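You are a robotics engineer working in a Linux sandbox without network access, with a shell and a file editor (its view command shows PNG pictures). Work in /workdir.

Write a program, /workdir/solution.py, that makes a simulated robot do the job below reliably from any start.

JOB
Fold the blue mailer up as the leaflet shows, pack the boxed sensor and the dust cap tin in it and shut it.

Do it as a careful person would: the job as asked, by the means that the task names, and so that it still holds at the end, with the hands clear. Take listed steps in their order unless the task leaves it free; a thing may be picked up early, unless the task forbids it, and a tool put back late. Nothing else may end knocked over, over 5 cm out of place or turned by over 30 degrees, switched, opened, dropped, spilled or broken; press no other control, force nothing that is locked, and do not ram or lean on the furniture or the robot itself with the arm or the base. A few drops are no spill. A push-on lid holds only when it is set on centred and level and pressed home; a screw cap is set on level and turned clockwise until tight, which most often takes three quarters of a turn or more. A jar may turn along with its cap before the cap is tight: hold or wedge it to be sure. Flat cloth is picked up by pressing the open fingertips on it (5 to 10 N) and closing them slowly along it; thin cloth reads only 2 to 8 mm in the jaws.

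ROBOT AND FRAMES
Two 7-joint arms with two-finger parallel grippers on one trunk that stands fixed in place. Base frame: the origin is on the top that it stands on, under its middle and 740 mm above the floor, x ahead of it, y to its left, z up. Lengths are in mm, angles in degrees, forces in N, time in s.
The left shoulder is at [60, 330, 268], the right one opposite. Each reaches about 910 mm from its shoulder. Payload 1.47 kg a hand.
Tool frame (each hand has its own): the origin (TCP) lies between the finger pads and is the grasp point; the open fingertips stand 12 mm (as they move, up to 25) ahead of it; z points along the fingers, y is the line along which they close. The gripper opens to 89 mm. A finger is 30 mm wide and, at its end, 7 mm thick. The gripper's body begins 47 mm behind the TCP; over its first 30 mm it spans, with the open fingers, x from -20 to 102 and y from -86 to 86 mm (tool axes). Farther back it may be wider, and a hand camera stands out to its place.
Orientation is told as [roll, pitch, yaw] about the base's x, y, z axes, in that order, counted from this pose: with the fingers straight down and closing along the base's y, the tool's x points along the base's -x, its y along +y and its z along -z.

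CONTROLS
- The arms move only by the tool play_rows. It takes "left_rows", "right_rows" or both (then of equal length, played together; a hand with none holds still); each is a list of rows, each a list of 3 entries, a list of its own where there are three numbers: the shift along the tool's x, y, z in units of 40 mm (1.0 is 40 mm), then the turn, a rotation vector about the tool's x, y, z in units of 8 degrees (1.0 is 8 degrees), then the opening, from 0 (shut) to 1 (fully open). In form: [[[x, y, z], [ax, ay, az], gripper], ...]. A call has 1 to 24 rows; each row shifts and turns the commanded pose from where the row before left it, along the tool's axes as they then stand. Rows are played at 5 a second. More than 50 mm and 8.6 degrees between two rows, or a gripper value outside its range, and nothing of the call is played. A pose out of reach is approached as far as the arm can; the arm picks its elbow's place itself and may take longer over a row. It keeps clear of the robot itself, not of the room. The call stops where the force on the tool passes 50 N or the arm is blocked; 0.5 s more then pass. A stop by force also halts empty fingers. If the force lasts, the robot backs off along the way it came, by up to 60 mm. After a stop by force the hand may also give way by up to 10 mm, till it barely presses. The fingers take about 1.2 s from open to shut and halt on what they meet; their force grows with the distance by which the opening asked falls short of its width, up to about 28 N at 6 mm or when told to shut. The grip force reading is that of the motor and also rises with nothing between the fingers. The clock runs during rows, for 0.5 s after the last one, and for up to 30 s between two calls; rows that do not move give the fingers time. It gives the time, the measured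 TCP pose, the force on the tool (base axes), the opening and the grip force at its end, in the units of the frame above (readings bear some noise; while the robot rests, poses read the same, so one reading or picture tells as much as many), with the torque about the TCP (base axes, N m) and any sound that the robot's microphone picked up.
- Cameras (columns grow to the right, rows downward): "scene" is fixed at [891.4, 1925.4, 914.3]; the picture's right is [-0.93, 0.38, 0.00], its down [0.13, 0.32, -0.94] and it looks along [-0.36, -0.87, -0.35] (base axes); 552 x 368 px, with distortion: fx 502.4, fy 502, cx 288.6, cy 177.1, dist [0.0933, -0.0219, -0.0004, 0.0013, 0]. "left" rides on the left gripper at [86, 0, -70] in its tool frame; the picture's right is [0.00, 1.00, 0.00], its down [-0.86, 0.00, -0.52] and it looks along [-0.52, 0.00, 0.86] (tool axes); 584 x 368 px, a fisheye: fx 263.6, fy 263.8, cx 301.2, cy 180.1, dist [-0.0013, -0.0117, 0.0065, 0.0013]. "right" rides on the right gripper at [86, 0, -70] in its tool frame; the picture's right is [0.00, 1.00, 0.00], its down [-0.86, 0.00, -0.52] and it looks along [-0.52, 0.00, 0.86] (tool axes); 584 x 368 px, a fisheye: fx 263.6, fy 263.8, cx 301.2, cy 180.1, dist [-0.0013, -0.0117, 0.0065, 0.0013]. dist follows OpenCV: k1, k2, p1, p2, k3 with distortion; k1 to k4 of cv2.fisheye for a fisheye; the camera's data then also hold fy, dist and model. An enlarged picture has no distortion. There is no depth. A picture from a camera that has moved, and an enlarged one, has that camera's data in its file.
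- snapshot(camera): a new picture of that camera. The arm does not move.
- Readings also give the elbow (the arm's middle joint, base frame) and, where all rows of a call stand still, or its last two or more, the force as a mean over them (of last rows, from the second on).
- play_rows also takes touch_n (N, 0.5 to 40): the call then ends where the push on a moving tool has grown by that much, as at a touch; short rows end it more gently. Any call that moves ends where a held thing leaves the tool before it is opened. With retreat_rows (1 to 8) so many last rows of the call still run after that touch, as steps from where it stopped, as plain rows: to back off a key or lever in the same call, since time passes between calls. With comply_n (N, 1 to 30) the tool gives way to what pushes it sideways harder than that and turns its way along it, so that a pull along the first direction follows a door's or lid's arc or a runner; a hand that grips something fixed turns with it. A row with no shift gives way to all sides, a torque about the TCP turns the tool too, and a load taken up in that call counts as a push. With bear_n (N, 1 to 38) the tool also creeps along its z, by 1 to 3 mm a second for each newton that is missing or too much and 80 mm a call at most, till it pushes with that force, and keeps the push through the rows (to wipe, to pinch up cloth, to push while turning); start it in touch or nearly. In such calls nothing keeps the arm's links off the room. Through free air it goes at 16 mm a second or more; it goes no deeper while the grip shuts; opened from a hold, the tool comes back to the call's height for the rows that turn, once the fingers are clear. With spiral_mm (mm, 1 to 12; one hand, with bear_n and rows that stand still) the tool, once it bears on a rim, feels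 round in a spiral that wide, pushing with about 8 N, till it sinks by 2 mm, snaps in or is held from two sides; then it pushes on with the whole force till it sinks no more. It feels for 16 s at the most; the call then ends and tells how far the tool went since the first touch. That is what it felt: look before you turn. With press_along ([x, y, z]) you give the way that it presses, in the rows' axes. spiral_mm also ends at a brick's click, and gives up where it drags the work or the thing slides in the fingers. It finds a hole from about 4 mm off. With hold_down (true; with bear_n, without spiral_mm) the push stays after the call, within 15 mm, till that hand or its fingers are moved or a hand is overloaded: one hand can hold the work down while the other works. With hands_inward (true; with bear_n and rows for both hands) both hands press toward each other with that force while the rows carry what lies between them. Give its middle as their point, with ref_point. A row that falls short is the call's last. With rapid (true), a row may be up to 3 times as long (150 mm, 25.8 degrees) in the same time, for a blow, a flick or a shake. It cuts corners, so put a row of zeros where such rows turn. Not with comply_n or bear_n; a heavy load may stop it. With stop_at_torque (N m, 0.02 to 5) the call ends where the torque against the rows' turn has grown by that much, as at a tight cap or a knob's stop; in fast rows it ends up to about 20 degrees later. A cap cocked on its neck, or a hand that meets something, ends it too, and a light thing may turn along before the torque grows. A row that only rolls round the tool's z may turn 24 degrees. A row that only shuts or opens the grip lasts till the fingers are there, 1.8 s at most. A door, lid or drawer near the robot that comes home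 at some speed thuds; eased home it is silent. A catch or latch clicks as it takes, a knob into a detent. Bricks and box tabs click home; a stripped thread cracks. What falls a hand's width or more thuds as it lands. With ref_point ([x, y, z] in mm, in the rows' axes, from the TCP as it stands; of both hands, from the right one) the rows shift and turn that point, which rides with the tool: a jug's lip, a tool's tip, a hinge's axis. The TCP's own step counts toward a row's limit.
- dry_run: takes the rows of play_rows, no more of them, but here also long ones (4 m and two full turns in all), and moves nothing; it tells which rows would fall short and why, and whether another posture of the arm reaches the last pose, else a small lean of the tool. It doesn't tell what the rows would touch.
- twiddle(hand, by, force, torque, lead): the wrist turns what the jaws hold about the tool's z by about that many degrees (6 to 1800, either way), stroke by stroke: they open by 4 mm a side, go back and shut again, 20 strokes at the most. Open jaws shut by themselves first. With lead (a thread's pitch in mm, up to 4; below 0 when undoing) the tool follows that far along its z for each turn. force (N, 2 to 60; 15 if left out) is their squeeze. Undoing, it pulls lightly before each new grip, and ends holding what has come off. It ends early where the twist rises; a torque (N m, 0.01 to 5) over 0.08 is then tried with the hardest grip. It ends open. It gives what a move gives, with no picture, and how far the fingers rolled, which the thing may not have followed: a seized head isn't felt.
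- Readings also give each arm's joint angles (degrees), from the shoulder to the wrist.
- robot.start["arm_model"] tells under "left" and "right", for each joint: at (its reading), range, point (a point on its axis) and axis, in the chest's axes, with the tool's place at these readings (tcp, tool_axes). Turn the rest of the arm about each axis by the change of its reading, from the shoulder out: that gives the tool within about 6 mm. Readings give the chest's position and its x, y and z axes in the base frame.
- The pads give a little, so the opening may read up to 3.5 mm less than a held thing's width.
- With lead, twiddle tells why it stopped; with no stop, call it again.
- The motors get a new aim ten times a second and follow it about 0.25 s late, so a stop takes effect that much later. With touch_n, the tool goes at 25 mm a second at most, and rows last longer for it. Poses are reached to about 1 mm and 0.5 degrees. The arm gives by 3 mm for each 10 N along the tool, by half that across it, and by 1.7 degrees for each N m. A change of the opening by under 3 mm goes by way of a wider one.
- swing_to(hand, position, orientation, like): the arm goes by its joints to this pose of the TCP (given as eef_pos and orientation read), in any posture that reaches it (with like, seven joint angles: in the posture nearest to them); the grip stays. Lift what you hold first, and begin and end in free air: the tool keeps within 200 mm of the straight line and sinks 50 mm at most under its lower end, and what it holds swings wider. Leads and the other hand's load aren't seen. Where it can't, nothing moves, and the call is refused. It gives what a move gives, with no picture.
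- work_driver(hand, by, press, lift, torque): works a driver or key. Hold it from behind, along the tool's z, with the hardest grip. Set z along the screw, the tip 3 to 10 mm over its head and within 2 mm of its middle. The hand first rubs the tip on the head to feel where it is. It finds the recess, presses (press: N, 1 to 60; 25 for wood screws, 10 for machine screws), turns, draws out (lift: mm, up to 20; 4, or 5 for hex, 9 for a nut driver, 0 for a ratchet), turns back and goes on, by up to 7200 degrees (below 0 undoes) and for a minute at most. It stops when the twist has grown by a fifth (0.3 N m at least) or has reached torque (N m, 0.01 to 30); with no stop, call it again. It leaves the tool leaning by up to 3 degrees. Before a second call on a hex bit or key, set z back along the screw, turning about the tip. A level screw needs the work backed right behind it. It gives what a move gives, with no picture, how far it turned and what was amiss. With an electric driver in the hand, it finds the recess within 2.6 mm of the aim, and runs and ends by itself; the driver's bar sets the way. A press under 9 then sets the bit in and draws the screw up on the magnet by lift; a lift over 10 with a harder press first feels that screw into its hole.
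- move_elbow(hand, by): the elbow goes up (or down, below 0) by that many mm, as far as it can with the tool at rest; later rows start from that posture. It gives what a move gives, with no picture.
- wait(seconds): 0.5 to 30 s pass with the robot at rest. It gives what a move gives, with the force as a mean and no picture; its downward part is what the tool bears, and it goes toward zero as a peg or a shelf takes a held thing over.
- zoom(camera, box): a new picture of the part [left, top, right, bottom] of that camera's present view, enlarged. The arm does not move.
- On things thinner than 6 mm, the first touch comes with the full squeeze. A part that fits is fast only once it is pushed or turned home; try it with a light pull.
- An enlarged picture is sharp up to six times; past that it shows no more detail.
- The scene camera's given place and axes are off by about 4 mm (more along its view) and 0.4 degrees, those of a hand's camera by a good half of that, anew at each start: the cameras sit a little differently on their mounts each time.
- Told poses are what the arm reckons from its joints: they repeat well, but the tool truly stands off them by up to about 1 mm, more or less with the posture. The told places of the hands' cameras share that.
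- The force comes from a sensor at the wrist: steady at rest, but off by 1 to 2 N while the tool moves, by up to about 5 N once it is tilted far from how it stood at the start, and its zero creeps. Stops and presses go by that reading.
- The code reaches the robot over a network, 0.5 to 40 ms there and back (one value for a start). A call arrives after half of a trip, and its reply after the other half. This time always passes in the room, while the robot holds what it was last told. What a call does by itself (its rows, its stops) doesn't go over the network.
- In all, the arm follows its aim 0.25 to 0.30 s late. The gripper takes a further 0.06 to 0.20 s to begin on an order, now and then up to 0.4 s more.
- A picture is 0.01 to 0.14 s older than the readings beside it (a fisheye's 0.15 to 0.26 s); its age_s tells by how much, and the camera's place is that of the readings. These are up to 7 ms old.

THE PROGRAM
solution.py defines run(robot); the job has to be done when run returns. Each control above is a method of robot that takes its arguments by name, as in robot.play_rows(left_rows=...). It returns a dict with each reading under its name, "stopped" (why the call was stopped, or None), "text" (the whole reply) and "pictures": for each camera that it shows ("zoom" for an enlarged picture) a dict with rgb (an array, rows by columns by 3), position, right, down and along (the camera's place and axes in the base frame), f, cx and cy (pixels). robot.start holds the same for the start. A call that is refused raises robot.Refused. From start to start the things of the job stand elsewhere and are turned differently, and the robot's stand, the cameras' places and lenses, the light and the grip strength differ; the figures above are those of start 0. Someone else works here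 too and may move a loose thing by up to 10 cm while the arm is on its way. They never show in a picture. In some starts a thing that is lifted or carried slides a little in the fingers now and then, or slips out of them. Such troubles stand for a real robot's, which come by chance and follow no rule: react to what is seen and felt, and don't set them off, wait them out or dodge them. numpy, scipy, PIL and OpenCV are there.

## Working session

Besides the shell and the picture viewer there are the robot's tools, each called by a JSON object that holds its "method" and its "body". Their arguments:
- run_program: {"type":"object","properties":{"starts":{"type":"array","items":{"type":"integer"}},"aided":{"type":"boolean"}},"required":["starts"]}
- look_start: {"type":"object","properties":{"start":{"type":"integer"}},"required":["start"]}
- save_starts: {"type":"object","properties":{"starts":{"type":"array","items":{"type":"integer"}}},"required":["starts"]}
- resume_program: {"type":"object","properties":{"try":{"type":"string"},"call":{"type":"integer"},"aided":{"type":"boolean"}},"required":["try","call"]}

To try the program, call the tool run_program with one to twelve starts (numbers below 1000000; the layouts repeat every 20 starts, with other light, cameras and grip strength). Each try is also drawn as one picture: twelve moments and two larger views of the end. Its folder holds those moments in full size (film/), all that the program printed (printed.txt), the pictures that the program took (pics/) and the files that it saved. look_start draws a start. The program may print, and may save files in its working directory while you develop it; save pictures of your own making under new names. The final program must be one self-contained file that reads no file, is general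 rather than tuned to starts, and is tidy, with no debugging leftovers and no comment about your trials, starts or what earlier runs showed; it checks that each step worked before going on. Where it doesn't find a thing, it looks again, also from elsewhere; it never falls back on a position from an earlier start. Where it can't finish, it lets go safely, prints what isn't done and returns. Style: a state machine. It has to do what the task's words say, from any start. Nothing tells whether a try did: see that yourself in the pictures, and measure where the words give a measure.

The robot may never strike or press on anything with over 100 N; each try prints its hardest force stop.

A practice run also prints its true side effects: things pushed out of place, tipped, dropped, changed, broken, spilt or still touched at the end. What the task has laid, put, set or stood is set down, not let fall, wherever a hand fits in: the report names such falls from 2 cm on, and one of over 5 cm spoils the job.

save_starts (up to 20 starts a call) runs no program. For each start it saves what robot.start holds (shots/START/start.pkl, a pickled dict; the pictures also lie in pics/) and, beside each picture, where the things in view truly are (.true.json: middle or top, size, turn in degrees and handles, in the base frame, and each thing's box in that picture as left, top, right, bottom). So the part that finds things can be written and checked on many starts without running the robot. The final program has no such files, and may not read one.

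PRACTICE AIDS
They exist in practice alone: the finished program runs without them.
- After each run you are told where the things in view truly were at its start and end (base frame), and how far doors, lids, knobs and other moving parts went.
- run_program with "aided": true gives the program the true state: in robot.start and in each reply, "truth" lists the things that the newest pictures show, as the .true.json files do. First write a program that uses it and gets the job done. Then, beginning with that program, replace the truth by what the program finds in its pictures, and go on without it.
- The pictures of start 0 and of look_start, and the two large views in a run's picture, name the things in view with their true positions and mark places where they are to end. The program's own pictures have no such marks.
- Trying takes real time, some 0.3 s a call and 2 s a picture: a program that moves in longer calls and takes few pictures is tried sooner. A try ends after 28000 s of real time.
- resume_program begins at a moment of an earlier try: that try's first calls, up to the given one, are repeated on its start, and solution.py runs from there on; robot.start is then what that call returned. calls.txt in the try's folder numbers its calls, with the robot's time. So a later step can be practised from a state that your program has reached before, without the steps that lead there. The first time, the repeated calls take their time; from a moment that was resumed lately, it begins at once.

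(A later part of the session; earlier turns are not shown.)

```bash
cd /workdir; ls; ls dev; wc -l dev/*.py; cat dev/core.py
```

```text
__pycache__
dev
log.txt
pics
runs
shots
solution.py
start0
cam.py
core.py
e1.py
e10.py
e2.py
e3.py
e4.py
e5.py
e6.py
e7.py
e8.py
e9.py
fake.py
g1.py
g2.py
g3.py
geo.py
gripview.py
kin0.py
lib0.py
log.sh
mk.sh
ops.py
ortho_all.py
outline.py
steps.py
t.py
ws.py
   18 dev/cam.py
  195 dev/core.py
   18 dev/e1.py
    4 dev/e10.py
   15 dev/e2.py
   30 dev/e3.py
   26 dev/e4.py
   20 dev/e5.py
   34 dev/e6.py
   45 dev/e7.py
   60 dev/e8.py
   21 dev/e9.py
   43 dev/fake.py
   11 dev/g1.py
   24 dev/g2.py
   18 dev/g3.py
  118 dev/geo.py
   22 dev/gripview.py
   50 dev/kin0.py
   83 dev/lib0.py
   24 dev/ops.py
   18 dev/ortho_all.py
   15 dev/outline.py
   60 dev/steps.py
  146 dev/t.py
   14 dev/ws.py
 1132 total
import numpy as np, time, json
from scipy.spatial.transform import Rotation as Rot
np.set_printoptions(precision=1,suppress=True,linewidth=200)
R0=np.diag([-1.,1.,-1.])
def rot_from_rpy(o): return Rot.from_euler('xyz',o,degrees=True).as_matrix()@R0
def rpy_from_rot(R): return Rot.from_matrix(R@R0).as_euler('xyz',degrees=True)
def Rz(a): return Rot.from_euler('z',a,degrees=True).as_matrix()
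def Ry(a): return Rot.from_euler('y',a,degrees=True).as_matrix()
def Rx(a): return Rot.from_euler('x',a,degrees=True).as_matrix()
def A(*v): return np.array(v,float)
import cv2
CAM=A(86,0,-70); CAMR=np.array([[0,1,0],[-0.8564,0,-0.5164],[-0.5164,0,0.8564]]).T
def look_pose(eye,target,down):
    a=target-eye; a/=np.linalg.norm(a); d=down-a*(down@a); d/=np.linalg.norm(d)
    R=np.array([np.cross(d,a),d,a]).T@CAMR.T
    R=Rot.from_matrix(R).as_matrix()
    return eye-R@CAM,R
def unit(v): v=np.array(v,float); return v/np.linalg.norm(v)
def tool(z,x):
    z=unit(z); x=np.array(x,float); x=unit(x-z*(x@z)); return np.array([x,np.cross(z,x),z]).T
def sd(a): return np.sin(np.radians(a))
def cd(a): return np.cos(np.radians(a))

def tipz(gap):
    a=np.arccos(np.clip((gap/2-9.0)/55.0,-1,1))
    return 55.0*np.sin(a)-29.7
import builtins
_log=open('log.txt','w')
def print(*a): builtins.print(*a,file=_log,flush=True)
def skew(v): return np.array([[0,-v[2],v[1]],[v[2],0,-v[0]],[-v[1],v[0],0]])
def seg_dist(P,a,b):
    d=b-a; t=np.clip(((P-a)*d).sum(-1)/((d*d).sum(-1)+1e-9),0,1)
    return np.linalg.norm(P-a-t[...,None]*d,axis=-1)
class Arm:
    def __init__(s,start,h):
        m=start['arm_model'][h]; C=np.array(start['chest axes']).T; o=np.array(start['chest position'])
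        s.at=np.array(m['at']); s.lim=np.array(m['range'])
        s.pt=np.array(m['point'])@C.T+o; ax=np.array(m['axis'])@C.T; s.ax=ax/np.linalg.norm(ax,axis=1)[:,None]
        s.tcp=C@np.array(m['tcp'])+o; s.R=C@Rot.from_matrix(np.array(m['tool_axes']).T).as_matrix()
        s.K=np.array([skew(a) for a in s.ax]); s.K2=s.K@s.K
    def fk(s,q):
        q=np.atleast_2d(q); n=len(q); d=np.radians(q-s.at)[:,:,None,None]
        E=np.eye(3)+np.sin(d)*s.K+(1-np.cos(d))*s.K2
        R=np.tile(np.eye(3),(n,1,1)); t=np.zeros((n,3)); P=np.empty((n,7,3)); X=np.empty((n,7,3))
        for i in range(7):
            P[:,i]=R@s.pt[i]+t; X[:,i]=R@s.ax[i]
            R=R@E[:,i]; t=P[:,i]-R@s.pt[i]
        return R@s.tcp+t,R@s.R,P,X
    def ik(s,p,R,q,iters=50,pull=0.0):
        q=np.array(np.atleast_2d(q),float); mid=s.lim.mean(1); half=(s.lim[:,1]-s.lim[:,0])/2
        for k in range(iters):
            t,Q,P,X=s.fk(q)
            e=np.hstack([(p-t)/300,Rot.from_matrix(R@Q.transpose(0,2,1)).as_rotvec()])
            err=np.linalg.norm(e,axis=1)
            if err.max()<2e-4 and not pull: break
            Jt=np.concatenate([np.cross(X,t[:,None]-P)/300,X],2); J=Jt.transpose(0,2,1)
            Ji=Jt@np.linalg.inv(J@Jt+(1e-4+0.03*np.minimum(err,1))[:,None,None]*np.eye(6))
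            dq=(Ji@e[...,None])[...,0]
            if pull and k<iters-6: dq-=pull*((np.eye(7)-Ji@J)@(((q-mid)/half)**5)[...,None])[...,0]
            dq=np.degrees(dq); dq*=np.minimum(1,30/(abs(dq).max(1)+1e-9))[:,None]
            q=np.clip(q+dq,s.lim[:,0],s.lim[:,1])
        return q,err
    def margin(s,q): return np.minimum((q-s.lim[:,0]).min(-1),(s.lim[:,1]-q).min(-1))
    def clear(s,q):
        t,R,P,X=s.fk(q); sh=P[:,0]; foot=sh*A(1,1,0)
        pts=np.stack([P[:,4],P[:,6],t-R[:,:,2]*247,t-R[:,:,2]*100,(P[:,3]+2*P[:,4])/3],1)
        d=np.hstack([seg_dist(pts,foot[:,None],sh[:,None]+A(0,0,20))-105,seg_dist(pts[:,:4],sh[:,None],P[:,2][:,None])-105])
        d=np.minimum(d.min(1),np.minimum(P[:,3,2]-80,np.minimum(P[:,4,2],pts[:,2,2])-55))
        return d
    def all(s,p,R,n=96,seed=0):
        rng=np.random.default_rng(seed)
        lo=A(-120,-90,-120,60,-170,-80,-170); hi=A(170,90,120,170,170,150,170)
        q,e=s.ik(p,R,lo+(hi-lo)*rng.random((n,7)),pull=0.2)
        q=q[e<2e-3]
        if not len(q): return q,np.zeros(0)
        sc=np.minimum(np.minimum(s.margin(q),35),s.clear(q)/1.5)-0.03*abs(q[:,2])-0.02*abs(q[:,4])
        o=np.argsort(-sc); return q[o],sc[o]
    def best(s,p,R):
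        q,sc=s.all(p,R); return q[0] if len(q) else None
import numpy as np, cv2
def project(c,P):
    d=P-c['position']; x=d@c['right']; y=d@c['down']; z=d@c['along']
    fy=c.get('fy',c['f']); k=c.get('dist')
    if c.get('model')=='fisheye':
        r=np.hypot(x,y)+1e-9; t=np.arctan2(r,z); t2=t*t
        s=t*(1+t2*(k[0]+t2*(k[1]+t2*(k[2]+t2*k[3]))))/r
        u,v=x*s,y*s; ok=t<1.08
    else:
        ok=z>1; z=np.where(ok,z,1); u,v=x/z,y/z
        if k is not None and len(k)==5:
            r2=u*u+v*v; ok&=r2<1.2; s=1+r2*(k[0]+r2*(k[1]+r2*k[4]))
            u,v=u*s+2*k[2]*u*v+k[3]*(r2+2*u*u),v*s+k[2]*(r2+2*v*v)+2*k[3]*u*v
    u=c['f']*u+c['cx']; v=fy*v+c['cy']; h,w=c['rgb'].shape[:2]
    return u,v,ok&(u>=0)&(v>=0)&(u<=w-1)&(v<=h-1)
def sample(c,P):
    u,v,ok=project(c,P)
    return cv2.remap(c['rgb'],u.astype('f'),v.astype('f'),cv2.INTER_LINEAR),ok

def tcp_of(w): return w[0]-w[1][:,2]*tipz(w[2])
def between(a,b,step,turn):
    rv=Rot.from_matrix(a[1].T@b[1]).as_rotvec(degrees=True)
    n=max(1,int(np.ceil(max(np.linalg.norm(b[0]-a[0])/step,np.linalg.norm(rv)/turn,abs(b[2]-a[2])/12)-1e-6)))
    return [(a[0]+(b[0]-a[0])*k/n,a[1]@Rot.from_rotvec(rv*k/n,degrees=True).as_matrix(),a[2]+(b[2]-a[2])*k/n) for k in range(1,n+1)]
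def dense(P,step,turn): return [w for a,b in zip(P,P[1:]) for w in between(a,b,step,turn)]
def shifted(w,d,gap=None): return (w[0]+A(*d),w[1],w[2] if gap is None else gap)
def raised(w,z): return (A(w[0][0],w[0][1],z),w[1],w[2])
POLE=[(A(0,0,0),A(0,0,60),47),(A(-10,0,110),A(-60,0,110),55),(A(-40,0,100),A(-200,0,900),20)]
class Hand:
    def __init__(s,job,name):
        s.job=job; s.name=name; s.arm=Arm(job.robot.start if 'arm_model' in job.robot.start else __import__('pickle').load(open('/workdir/shots/0/start.pkl','rb')),name); s.gap=min(88.8,s.read('finger_gap')); s.sync()
    def read(s,k): return np.array(s.job.last[s.name+'_'+k],float)
    def sync(s): s.tcp=s.read('eef_pos'); s.R=rot_from_rpy(s.read('orientation'))
    @property
    def pose(s): return (s.tcp+s.R[:,2]*tipz(s.gap),s.R,s.gap)
    @property
    def actual(s):
        R=rot_from_rpy(s.read('orientation')); g=float(s.read('finger_gap')); return (s.read('eef_pos')+R[:,2]*tipz(g),R,g)
    def play(s,rows,**kw):
        r=s.job.take(s.job.robot.play_rows(**{s.name+'_rows':rows},**kw))
        if r['stopped'] or 'out of reach' in r['text']: print('   !!',s.name,r['stopped'],r['text'][:200] if not r['stopped'] else '')
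        if r['stopped'] or 'bear_n' in kw or 'out of reach' in r['text']: s.sync()
        return r
    def move(s,P,step=35,turn=7,rest=0,**kw):
        W=dense([s.pose]+list(P),step,turn); W+=[W[-1]]*rest; last=W[-1][2]
        for i in range(0,len(W),24):
            rows=[]
            for w in W[i:i+24]:
                if abs(w[2]-s.gap)>=4 and abs(w[2]-last)>=4 or w[2]==last: s.gap=w[2]
                t=tcp_of((w[0],w[1],s.gap))
                rows.append([(s.R.T@(t-s.tcp)/40).tolist(),(Rot.from_matrix(s.R.T@w[1]).as_rotvec(degrees=True)/8).tolist(),float(np.clip(s.gap/88.8,0,1))])
                s.tcp,s.R=t,w[1]
            r=s.play(rows,**kw)
            if r['stopped']: break
        return r
    def still(s,n,**kw): return s.play([[[0,0,0],[0,0,0],float(s.gap/88.8)]]*n,**kw)
    def bear(s,f,n=6,**kw): return s.still(n,bear_n=f,press_along=(s.R.T@A(0,0,-1)).tolist(),**kw)
    def track(s,P,q):
        Q=[]; S=np.full(len(q),99.)
        for w in P:
            q1,e=s.arm.ik(tcp_of(w),w[1],q,iters=12,pull=0.1); Q.append(q1)
            J=s.arm.fk(q1)[2]; pts=np.stack([J[:,4],J[:,6],(J[:,3]+J[:,4])/2,J[:,3]],1)
            pole=np.min([seg_dist(pts,a,b).min(1)-r-45 for a,b,r in POLE],0)
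            S=np.minimum(S,np.where((e<5e-3)&(abs(q1-q).max(1)<50),np.min([s.arm.margin(q1),s.arm.clear(q1)+10,pole],0),-99)); q=q1
        return S,np.array(Q)
    def plan(s,P):
        P=[P[0]]+dense(P,90,20); m=len(P)//2
        q=s.arm.all(tcp_of(P[m]),P[m][1],n=48)[0]
        if not len(q): return -99,None
        keep=[0]
        for i in range(1,len(q)):
            if abs(q[keep]-q[i]).max(1).min()>25 and len(keep)<8: keep.append(i)
        q=q[keep]; S1,Q=s.track(P[m::-1],q); S2=s.track(P[m:],q)[0]
        S=np.minimum(np.minimum(S1,S2),30)-0.04*abs(q[:,2])-0.01*abs(Q[-1]-s.read('joint angles')).max(1); i=np.argmax(S)
        return S[i],Q[-1][i]
    def swing(s,w,q):
        if abs(w[2]-s.gap)>1: s.move([(s.pose[0],s.R,w[2])])
        s.job.take(s.job.robot.swing_to(hand=s.name,position=tcp_of(w).tolist(),orientation=rpy_from_rot(w[1]).tolist(),like=q.tolist()))
        s.tcp,s.R=tcp_of(w),w[1]
    def go(s,P,z):
        """Over the start of path P at height z, in a posture from which all of P is reached."""
        top=raised(P[0],max(z,P[0][0][2])); sc,q=s.plan([top]+list(P))
        if s.pose[0][2]<z: s.move([raised(s.pose,z)],step=45)
        S,Q=s.track(dense([s.pose,top]+list(P),90,20),s.read('joint angles')[None])
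        print('  go',s.name,'plan',round(sc),'direct',round(S[0]),q)
        if S[0]>min(sc,25)-6: s.move([top],step=45,turn=8.4)
        else: s.swing(top,q)
    def show(s,tag):
        j=s.job; M=j.M; a=s.actual
        print(f"[{tag}] t{j.last['t']} {s.name} tip{M.T@(a[0]-j.c)} e{M.T@(a[0]-s.pose[0])} F{-M.T@s.read('force')} gap{a[2]} q{s.read('joint angles').round()}")
SHORT={'front wall':'front','back wall':'back','lid':'lid'}
class Job:
    def __init__(s,robot):
        s.robot=robot; s.truth={}; s.fresh=[]; s.take(robot.start); s.L=Hand(s,'left'); s.R=Hand(s,'right'); s.shots=[]; s.c=A(230,50,0); s.M=np.eye(3)
        if 'blue mailer' in s.truth: s.fix()
        print('keys','arm_model' in robot.start,list(robot.start.get('pictures',[])))
    def take(s,r):
        if 'left_eef_pos' in r: s.last=r
        if 'truth' in r:
            tr=r['truth']; tr=tr.get('things',tr) if isinstance(tr,dict) else tr
            s.fresh=[t['name'].replace('blue mailer ','') for t in tr]
            for t in tr: s.truth[t['name'].replace('blue mailer ','')]=t
        return r
    def fix(s):
        m=s.truth['blue mailer']; s.c=A(m['centre'][0],m['centre'][1],0); s.M=Rz(m['yaw'])
    def W(s,P): return [(s.c+s.M@p,s.M@R,g) for p,R,g in P]
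    def peek(s,tag,fix=False,size=260):
        c=s.robot.start['pictures'].get('scene') if not hasattr(s,'scene') else s.scene
        if c is None: c=s.scene=s.take(s.robot.snapshot(camera='scene'))['pictures']['scene']
        p=s.c+s.M@A(0,20,70); u,v,_=project(c,p); r=size*c['f']/np.linalg.norm(p-c['position'])
        z=s.take(s.robot.zoom(camera='scene',box=[int(max(0,u-r)),int(max(0,v-r)),int(min(551,u+r)),int(min(367,v+r))]))['pictures']['zoom']['rgb']
        im=cv2.resize(z,(440,440),interpolation=cv2.INTER_AREA); cv2.putText(im,tag,(4,18),0,0.6,(255,255,0),2); s.shots.append(im)
        n=min(4,len(s.shots)); T=s.shots+[im*0]*(-len(s.shots)%n); cv2.imwrite('sheet.png',np.vstack([np.hstack(T[i:i+n]) for i in range(0,len(T),n)])[...,::-1])
        m=s.truth.get('blue mailer',{})
        print(f"<{tag}> t{s.last['t']} box {m.get('centre')} {m.get('yaw')} tilt{m.get('tilt')} "+' '.join(f"{''.join(w[0] for w in n.split())}={s.truth[n]['now']:.0f}" for n in sorted(s.fresh) if abs(s.truth[n].get('now',0))>1.5))
        if fix: s.fix()
```

```bash
cd /workdir; cat dev/ops.py dev/steps.py dev/e10.py dev/e8.py dev/mk.sh dev/log.sh
```

```text
UP=A(0,0,1)
def lean_tool(out,lean,cam):
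    """Tool whose wrist leans toward `out`; n points from its middle to the finger on that side."""
    out=unit(out); return tool(-(sd(lean)*out+cd(lean)*UP),cam*np.cross(UP,out)),cd(lean)*out-sd(lean)*UP
def at(point,out,lean,cam,gap,off=0):
    """Pose that has the place `off` along n on the line of the fingertips at point."""
    R,n=lean_tool(out,lean,cam); return (A(*point)-off*n,R,gap)
def hold_pose(x,y,out,lean,cam,z=3): return at((x,y,z),out,lean,cam,0,6)
def ear_path(s,e,cam,top=160):
    out=A(s,0,0); P=lambda x,y,z=14.5:at((s*x,e*y,z),out,50,cam,0,-6)
    def Q(a,r): 
        x=85+r*cd(a)+1.5*sd(a); y=56-r*sd(a)+1.5*cd(a); return P(x,y+(16 if a<90 else -16))
    return [P(175,88,50),P(150,88),P(120,88)]+[Q(0,35),Q(25,35),Q(50,35),Q(78,38),Q(100,26),Q(115,30),Q(130,32),Q(145,34),Q(top,34)],[Q(135,34),Q(110,30),P(100,12),P(150,12,50)]
def roll_path(s,cam):
    out=A(s,0,0)
    def arc(a,r,lean): return at((s*(88.3+r*cd(a)+1.5*sd(a)),0,max(12,1.5+r*sd(a)-1.5*cd(a))),out,lean,cam,0,-6)
    raise_=[at((s*240,0,12),out,50,cam,0,-6),at((s*196,0,12),out,50,cam,0,-6)]+[arc(a,107,l) for a,l in((12,50),(25,50),(40,50),(55,45),(70,35),(85,25))]
    def over(a,r,lean,gap): return at((s*(84+r*cd(a)+1.5*sd(a)),0,62.6+r*sd(a)-1.5*cd(a)),out,lean,cam,gap,-gap/2-6)
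    roll=[over(100,44,20,0),over(120,44,14,15),over(140,44,8,30),over(160,44,4,42),over(180,44,0,44)]
    T=lambda gap,z,x=91.5:at((s*x,0,z),out,0,cam,gap,gap/2)
    return raise_,roll,[T(42,55),T(40,40),T(36,24),T(24,20),T(12,20,90)]
def pinch_pose(x,z,side,cam,gap=3,y=-53.6):
    """Across the front wall, the wrist leaning by `side` degrees toward +x."""
    return (A(x,y,z),Ry(side)@lean_tool((0,-1,0),0,cam)[0],gap)
FRONT=A(0,-1,0); BACK=A(0,1,0)
def best_cam(j,h,make):
    return max((h.plan(j.W(make(c)))[0],c) for c in(1,-1))[1]
def hold(j,h,make,f=30,z=120,cam=None):
    P=j.W(make(cam or best_cam(j,h,make))); h.go(P,z); h.move([shifted(P[0],(0,0,4))]); h.bear(f,7,hold_down=True); h.show('hold')
def preload(j,h,w,out,force,tries=4):
    """Slides the pad in from pose w, where it just meets the edge, till it pushes with force."""
    o=j.M@out; d=0; f0=h.read('force')@o; f=0
    for k in range(tries):
        d+=(force-f)*0.5+(1.5 if k and f<1.5 else 0)
        h.move([shifted(w,-o*d)],step=5,rest=2); f=h.read('force')@o-f0; h.show(f'preload {d:.1f} {f:.1f}')
        if abs(f-force)<0.15*force+0.7: break
    return d,f
def front_wall(j,h,g,K):
    X=30; E=lambda u,z,cam,gap=44:at((X,-53.6-u,z),FRONT,5,cam,gap,gap/2)
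    cam=max((min(h.plan(j.W([E(66,0,c),E(0,36,c)]))[0],h.plan([(A(K[0],K[1],0)+Rz(K[2])@p,Rz(K[2])@R,g_) for p,R,g_ in [at((X,-53.6-36*cd(a),1.5+36*sd(a)),FRONT,90-a,c,0) for a in(90,145)]])[0]),c) for c in(1,-1))[1]
    if not getattr(j,'held',0): hold(j,g,lambda c:[hold_pose(X,27,(-1,0.45,0),40,c)],33,cam=-1)
    P=j.W([E(67,8,cam),E(67,-0.3,cam),E(60.7,-0.3,cam),E(0,36,cam)]); h.go(P,100); h.move(P[:1]); h.move(P[1:2],step=5,rest=2); h.show('down')
    d,f=preload(j,h,P[2],FRONT,14); e=f*0.58; L=60.7; back=d-e
    def arc(a,k,slide=0,lean=5):
        r=L-slide; return at((X,-53.6-(r*cd(a)+1.5*sd(a)-back-k*e*cd(a)),r*sd(a)+2*min(1,a/8)-0.5*k*e*sd(a)-0.3),FRONT,lean,cam,44,22)
    for seg in ([arc(5,1),arc(10,1),arc(20,1),arc(30,0.9),arc(40,0.8)],[arc(50,0.7,0,8),arc(58,0.6,0,11)],[arc(65,0.5,2,14)],[arc(72,0.3,8,16)],[arc(75,0,20,15)]):
        h.move(j.W(seg),step=8,rest=2); h.show('arc')
    j.peek('pushed')
    w=at((X,-53.6+back-34*cd(70),1.5+34*sd(70)),FRONT,20,cam,36); h.move(j.W([w]),step=10)
    h.move(j.W([(w[0],w[1],0)]),rest=3); h.show('pinch'); j.peek('pinch',True)
    assert h.read('finger_gap')>1 and j.truth['front wall']['now']>50
    g.move([shifted(g.pose,(0,0,15)),shifted(g.pose,-g.R[:,2]*150+A(0,0,60))]); park(j,g)
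    rel=at((X,-53.6,35.5),FRONT,0,cam,0); j.c=h.pose[0]-j.M@A(X,-53.6-34*cd(70),1.5+34*sd(70)); h.move(j.W([rel]))
    c0,y0=j.c.copy(),np.degrees(np.arctan2(j.M[1,0],j.M[0,0])); P=[]
    for t in np.linspace(0,1,6)[1:]:
        j.c=c0+(A(K[0],K[1],0)-c0)*t; j.M=Rz(y0+(K[2]-y0)*t); P+=j.W([shifted(rel,(0,0,1))])
    h.move(P,step=20,turn=4); h.show('carried'); j.peek('carried')
    def turned(a): Q=Rx(90-a); hinge=A(0,rel[0][1],1.5); return (hinge+Q@(rel[0]-hinge),Q@rel[1],0)
    h.move(j.W([turned(a) for a in range(97,147,7)]),rest=8); h.show('over'); j.peek('over')
    h.move(j.W([turned(a) for a in range(139,89,-7)])); h.show('back')
    h.move([shifted(h.pose,(0,0,0),36)],rest=1); h.move([shifted(h.pose,(0,0,70))]); j.peek('front free',True)
def park(j,h):
    s=1 if h is j.L else -1
    h.go([(A(330,330*s,250),tool((0,0,-1),(1,0,0)),h.gap)],250)
def back_wall(j,h,g):
    X=40; L=217.4; E=lambda a,r,lean,cam,dz=0:at((X,53.6+r*cd(a),r*sd(a)+dz),BACK,lean,cam,44,22)
    hold(j,g,lambda c:[hold_pose(160,-25,(1,-1.6,0),30,c)],33)
    path=lambda cam:[E(0,L+6,5,cam,8),E(0,L+6,5,cam,-0.3),E(0,L,5,cam,-0.3),E(45,L,5,cam),E(90,195,5,cam),E(150,195,30,cam)]
    cam=best_cam(j,h,path); P=j.W(path(cam)); h.go(P,100); h.move(P[:1]); h.move(P[1:2],step=5,rest=2); h.show('down')
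    d,f=preload(j,h,P[2],BACK,6)
    h.move(j.W([E(a,L-d,5,cam,2) for a in(2,5,10,15)]),step=10); h.show('15'); j.peek('back 15')
    h.move(j.W([E(a,L-d-k,5,cam,2) for a,k in((22,0),(30,1),(40,2))]),step=15); h.show('40'); j.peek('back 40')
    h.move(j.W([E(50,207,5,cam),E(65,200,5,cam),E(80,195,5,cam),E(95,195,10,cam)]),step=25); h.show('95'); j.peek('back 95')
    h.move(j.W([E(a,195,l,cam) for a,l in((110,15),(125,22),(140,30),(152,30))]),step=25,rest=8); h.show('152'); j.peek('back 152')
    h.move(j.W([E(a,195,l,cam) for a,l in((140,30),(125,22),(110,15),(95,10),(80,5),(65,5))]),step=35); h.move([shifted(h.pose,(0,0,90))]); j.peek('back free',True)

def shift_item(j,h,name,to):
    t=j.truth[name]; c=A(*t['centre']); width=t['size'][1]; z=c[2]-t['size'][2]/2+4
    def path(a,b): 
        G=lambda p,yaw,zz,gap:(A(p[0],p[1],zz),Rz(yaw)@tool((0,0,-1),(1,0,0)),gap)
        return [G(c,a,z+40,78),G(c,a,z,78),G(c,a,z,width-6),G(c,a,z+35,width-6),G(to,b,z+35,width-6),G(to,b,4,width-6),G(to,b,4,72),G(to,b,70,72)]
    yaws=[t['yaw'],t['yaw']+180] if width!=t['size'][0] else range(0,360,45)
    P=max((path(a,b) for a in yaws for b in(0,180)),key=lambda P:h.plan(P)[0])
    h.go(P,100); h.move(P[:2]); h.move(P[2:3],rest=2); h.show('grip'); h.move(P[3:5]); h.move(P[5:6],step=15); h.move(P[6:])
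def run(robot):
    j=Job(robot); j.peek('start',True); j.held=1; j.R.gap=0
    front_wall(j,j.L,j.R,(265,40,138))
    back_wall(j,j.R,j.L)
def run(robot):
    b=Bot(robot); arm={h:Arm(robot.start,h) for h in('left','right')}
    c,M=b.frame()
    W=lambda x,y,z:c+M@A(x,y,z)
    down=lambda R:list(R.T@A(0,0,-1))
    h='left'; first=True; sgn=-1
    for name,tilt,g,F,step in (('v4',0,1,4,8),('v25',0,1,25,8),('v12 slow',0,1,12,2),('t20',20,1,12,8),('t45',45,1,12,8),('t60',60,1,12,8),('closed',0,0,12,8),('closed45',45,0,12,8)):
        c,M=b.frame()
        R=M@tool((0,sd(tilt),-cd(tilt)),(0,-1,0))@Rz(180)
        if tilt==0 and first: pass
        p=W(0,0,3)-R@A(-15*(tilt>0),0,tipz(88.8*g))
        if first: b.swing(h,p+A(0,0,100),R,arm[h].best(p,R)); first=False
        b.move(h,[(p+A(0,0,40),R,g)]); b.still(h,3); b.move(h,[(p+A(0,0,4),R)])
        b.still(h,6,bear_n=F,press_along=down(R)); p=b.cmd[h][0]
        b.move(h,[(p+A(0,40*sgn,0),R)],step=step,bear_n=F,press_along=down(R)); b.show(h,name); b.snap('scene'); print('    moved',b.frame()[0]-c,b.truth['blue mailer']['yaw'])
        b.move(h,[(b.cmd[h][0]+A(0,0,30),None)]); sgn=-sgn
    b.move(h,[(b.cmd[h][0]+A(0,0,100),None,0)])
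    c,M=b.frame()
    RL=M@tool((-sd(35),-0.15,-cd(35)),(0,1,0))
    p=W(30,33,6)-RL[:,2]*25
    b.swing('left',p+A(0,0,100),RL,arm['left'].best(p,RL))
    r=b.move('left',[(p+A(0,0,12),RL,0)])
    r=b.still('left',8,bear_n=34,hold_down=True,press_along=down(RL)); b.show('left','hold')
    h='right'
    RR=M@tool((0,sd(5),-cd(5)),(-1,0,0)); sg=np.sign(RR[:,1]@M[:,1]); off=A(0,-sg*22.2,tipz(44.4)-1.5)
    X=28
    p=W(X,-120,1.5)-RR@off
    b.still(h,1,0.5); b.swing(h,p+A(0,0,100),RR,arm[h].best(p,RR))
    b.move(h,[(p+A(0,0,3),RR)])
    b.still(h,8,bear_n=3,press_along=down(RR)); b.show(h,'down')
    p=b.cmd[h][0]
    for k in (7,10,13,15,17,19,21,23):
        b.move(h,[(p+M@A(0,k,-0.3),RR)]); b.show(h,k)
        if abs(b.last[h+'_force'][0])>13: break
    p=b.cmd[h][0]; e=(M.T@(p-b.pose(h)[0]))[1]; p=p-M@A(0,e,0)
    def rep(tag):
        b.still(h,2); F=-M.T@np.array(b.last[h+'_force']); pp,Q=b.pose(h); tip=M.T@(pp+Q@off-c); b.snap('scene')
        a=b.truth['front wall']['now']
        mom=-(F[2]*(tip[1]+53.6)-F[1]*(tip[2]-1.5))
        print(tag,'angle',a,'tip',tip,'F',F,'M',round(mom),'box',b.truth['blue mailer']['centre'],b.truth['blue mailer']['yaw'],'ear',b.truth['right front ear']['now'])
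        return a
    for a in (10,20,30,40):
        qs=[(p+M@A(0,60*(1-cd(k))+e*cd(k),60*sd(k)+2*min(1,k/8)-0.4*e*sd(k)),RR) for k in (a-5,a)]
        b.move(h,qs,step=8)
        if rep(a)<2: return
    b.move(h,[(qs[-1][0]+M@A(0,-35,15),RR)],step=8)
    if rep('free')<8: return
    def P(y,z,t=50):
        RR=M@tool((0,sd(t),-cd(t)),(-1,0,0))
        return (W(-20,y,z)-RR@off,RR,0.5)
    b.move(h,[P(-140,70)]); b.move(h,[P(-135,8),P(-104,8)]); rep('low')
    arc=lambda k,r=48:P(-53.6-r*cd(k)-1.5*sd(k),max(8,1.5+r*sd(k)-1.5*cd(k)),50)
    for a,w in ((30,0),(45,0),(60,0),(75,0),(90,0),(90,0),(90,25),(105,0),(120,0),(135,0),(145,0)):
        b.move(h,[arc(k) for k in np.arange(10,a,10).tolist()+[a]],step=15)
        if w: robot.wait(seconds=w)
        rep(a)
        if a>=90:
            b.move(h,[arc(a-20)],step=10); rep('  back 20')
        b.move(h,[arc(k) for k in np.arange(a-20,9,-10).tolist()],step=15); rep('  free')
    robot.wait(seconds=30); rep('free 30s')
cd /workdir; cat dev/core.py dev/ops.py dev/steps.py dev/$1.py > solution.py; python3 -m py_compile solution.py
#!/bin/bash
cd /workdir; d=$(ls -d runs/* | tail -${1:-1} | head -1); echo $d; cat $d/log.txt | cut -c1-260
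```

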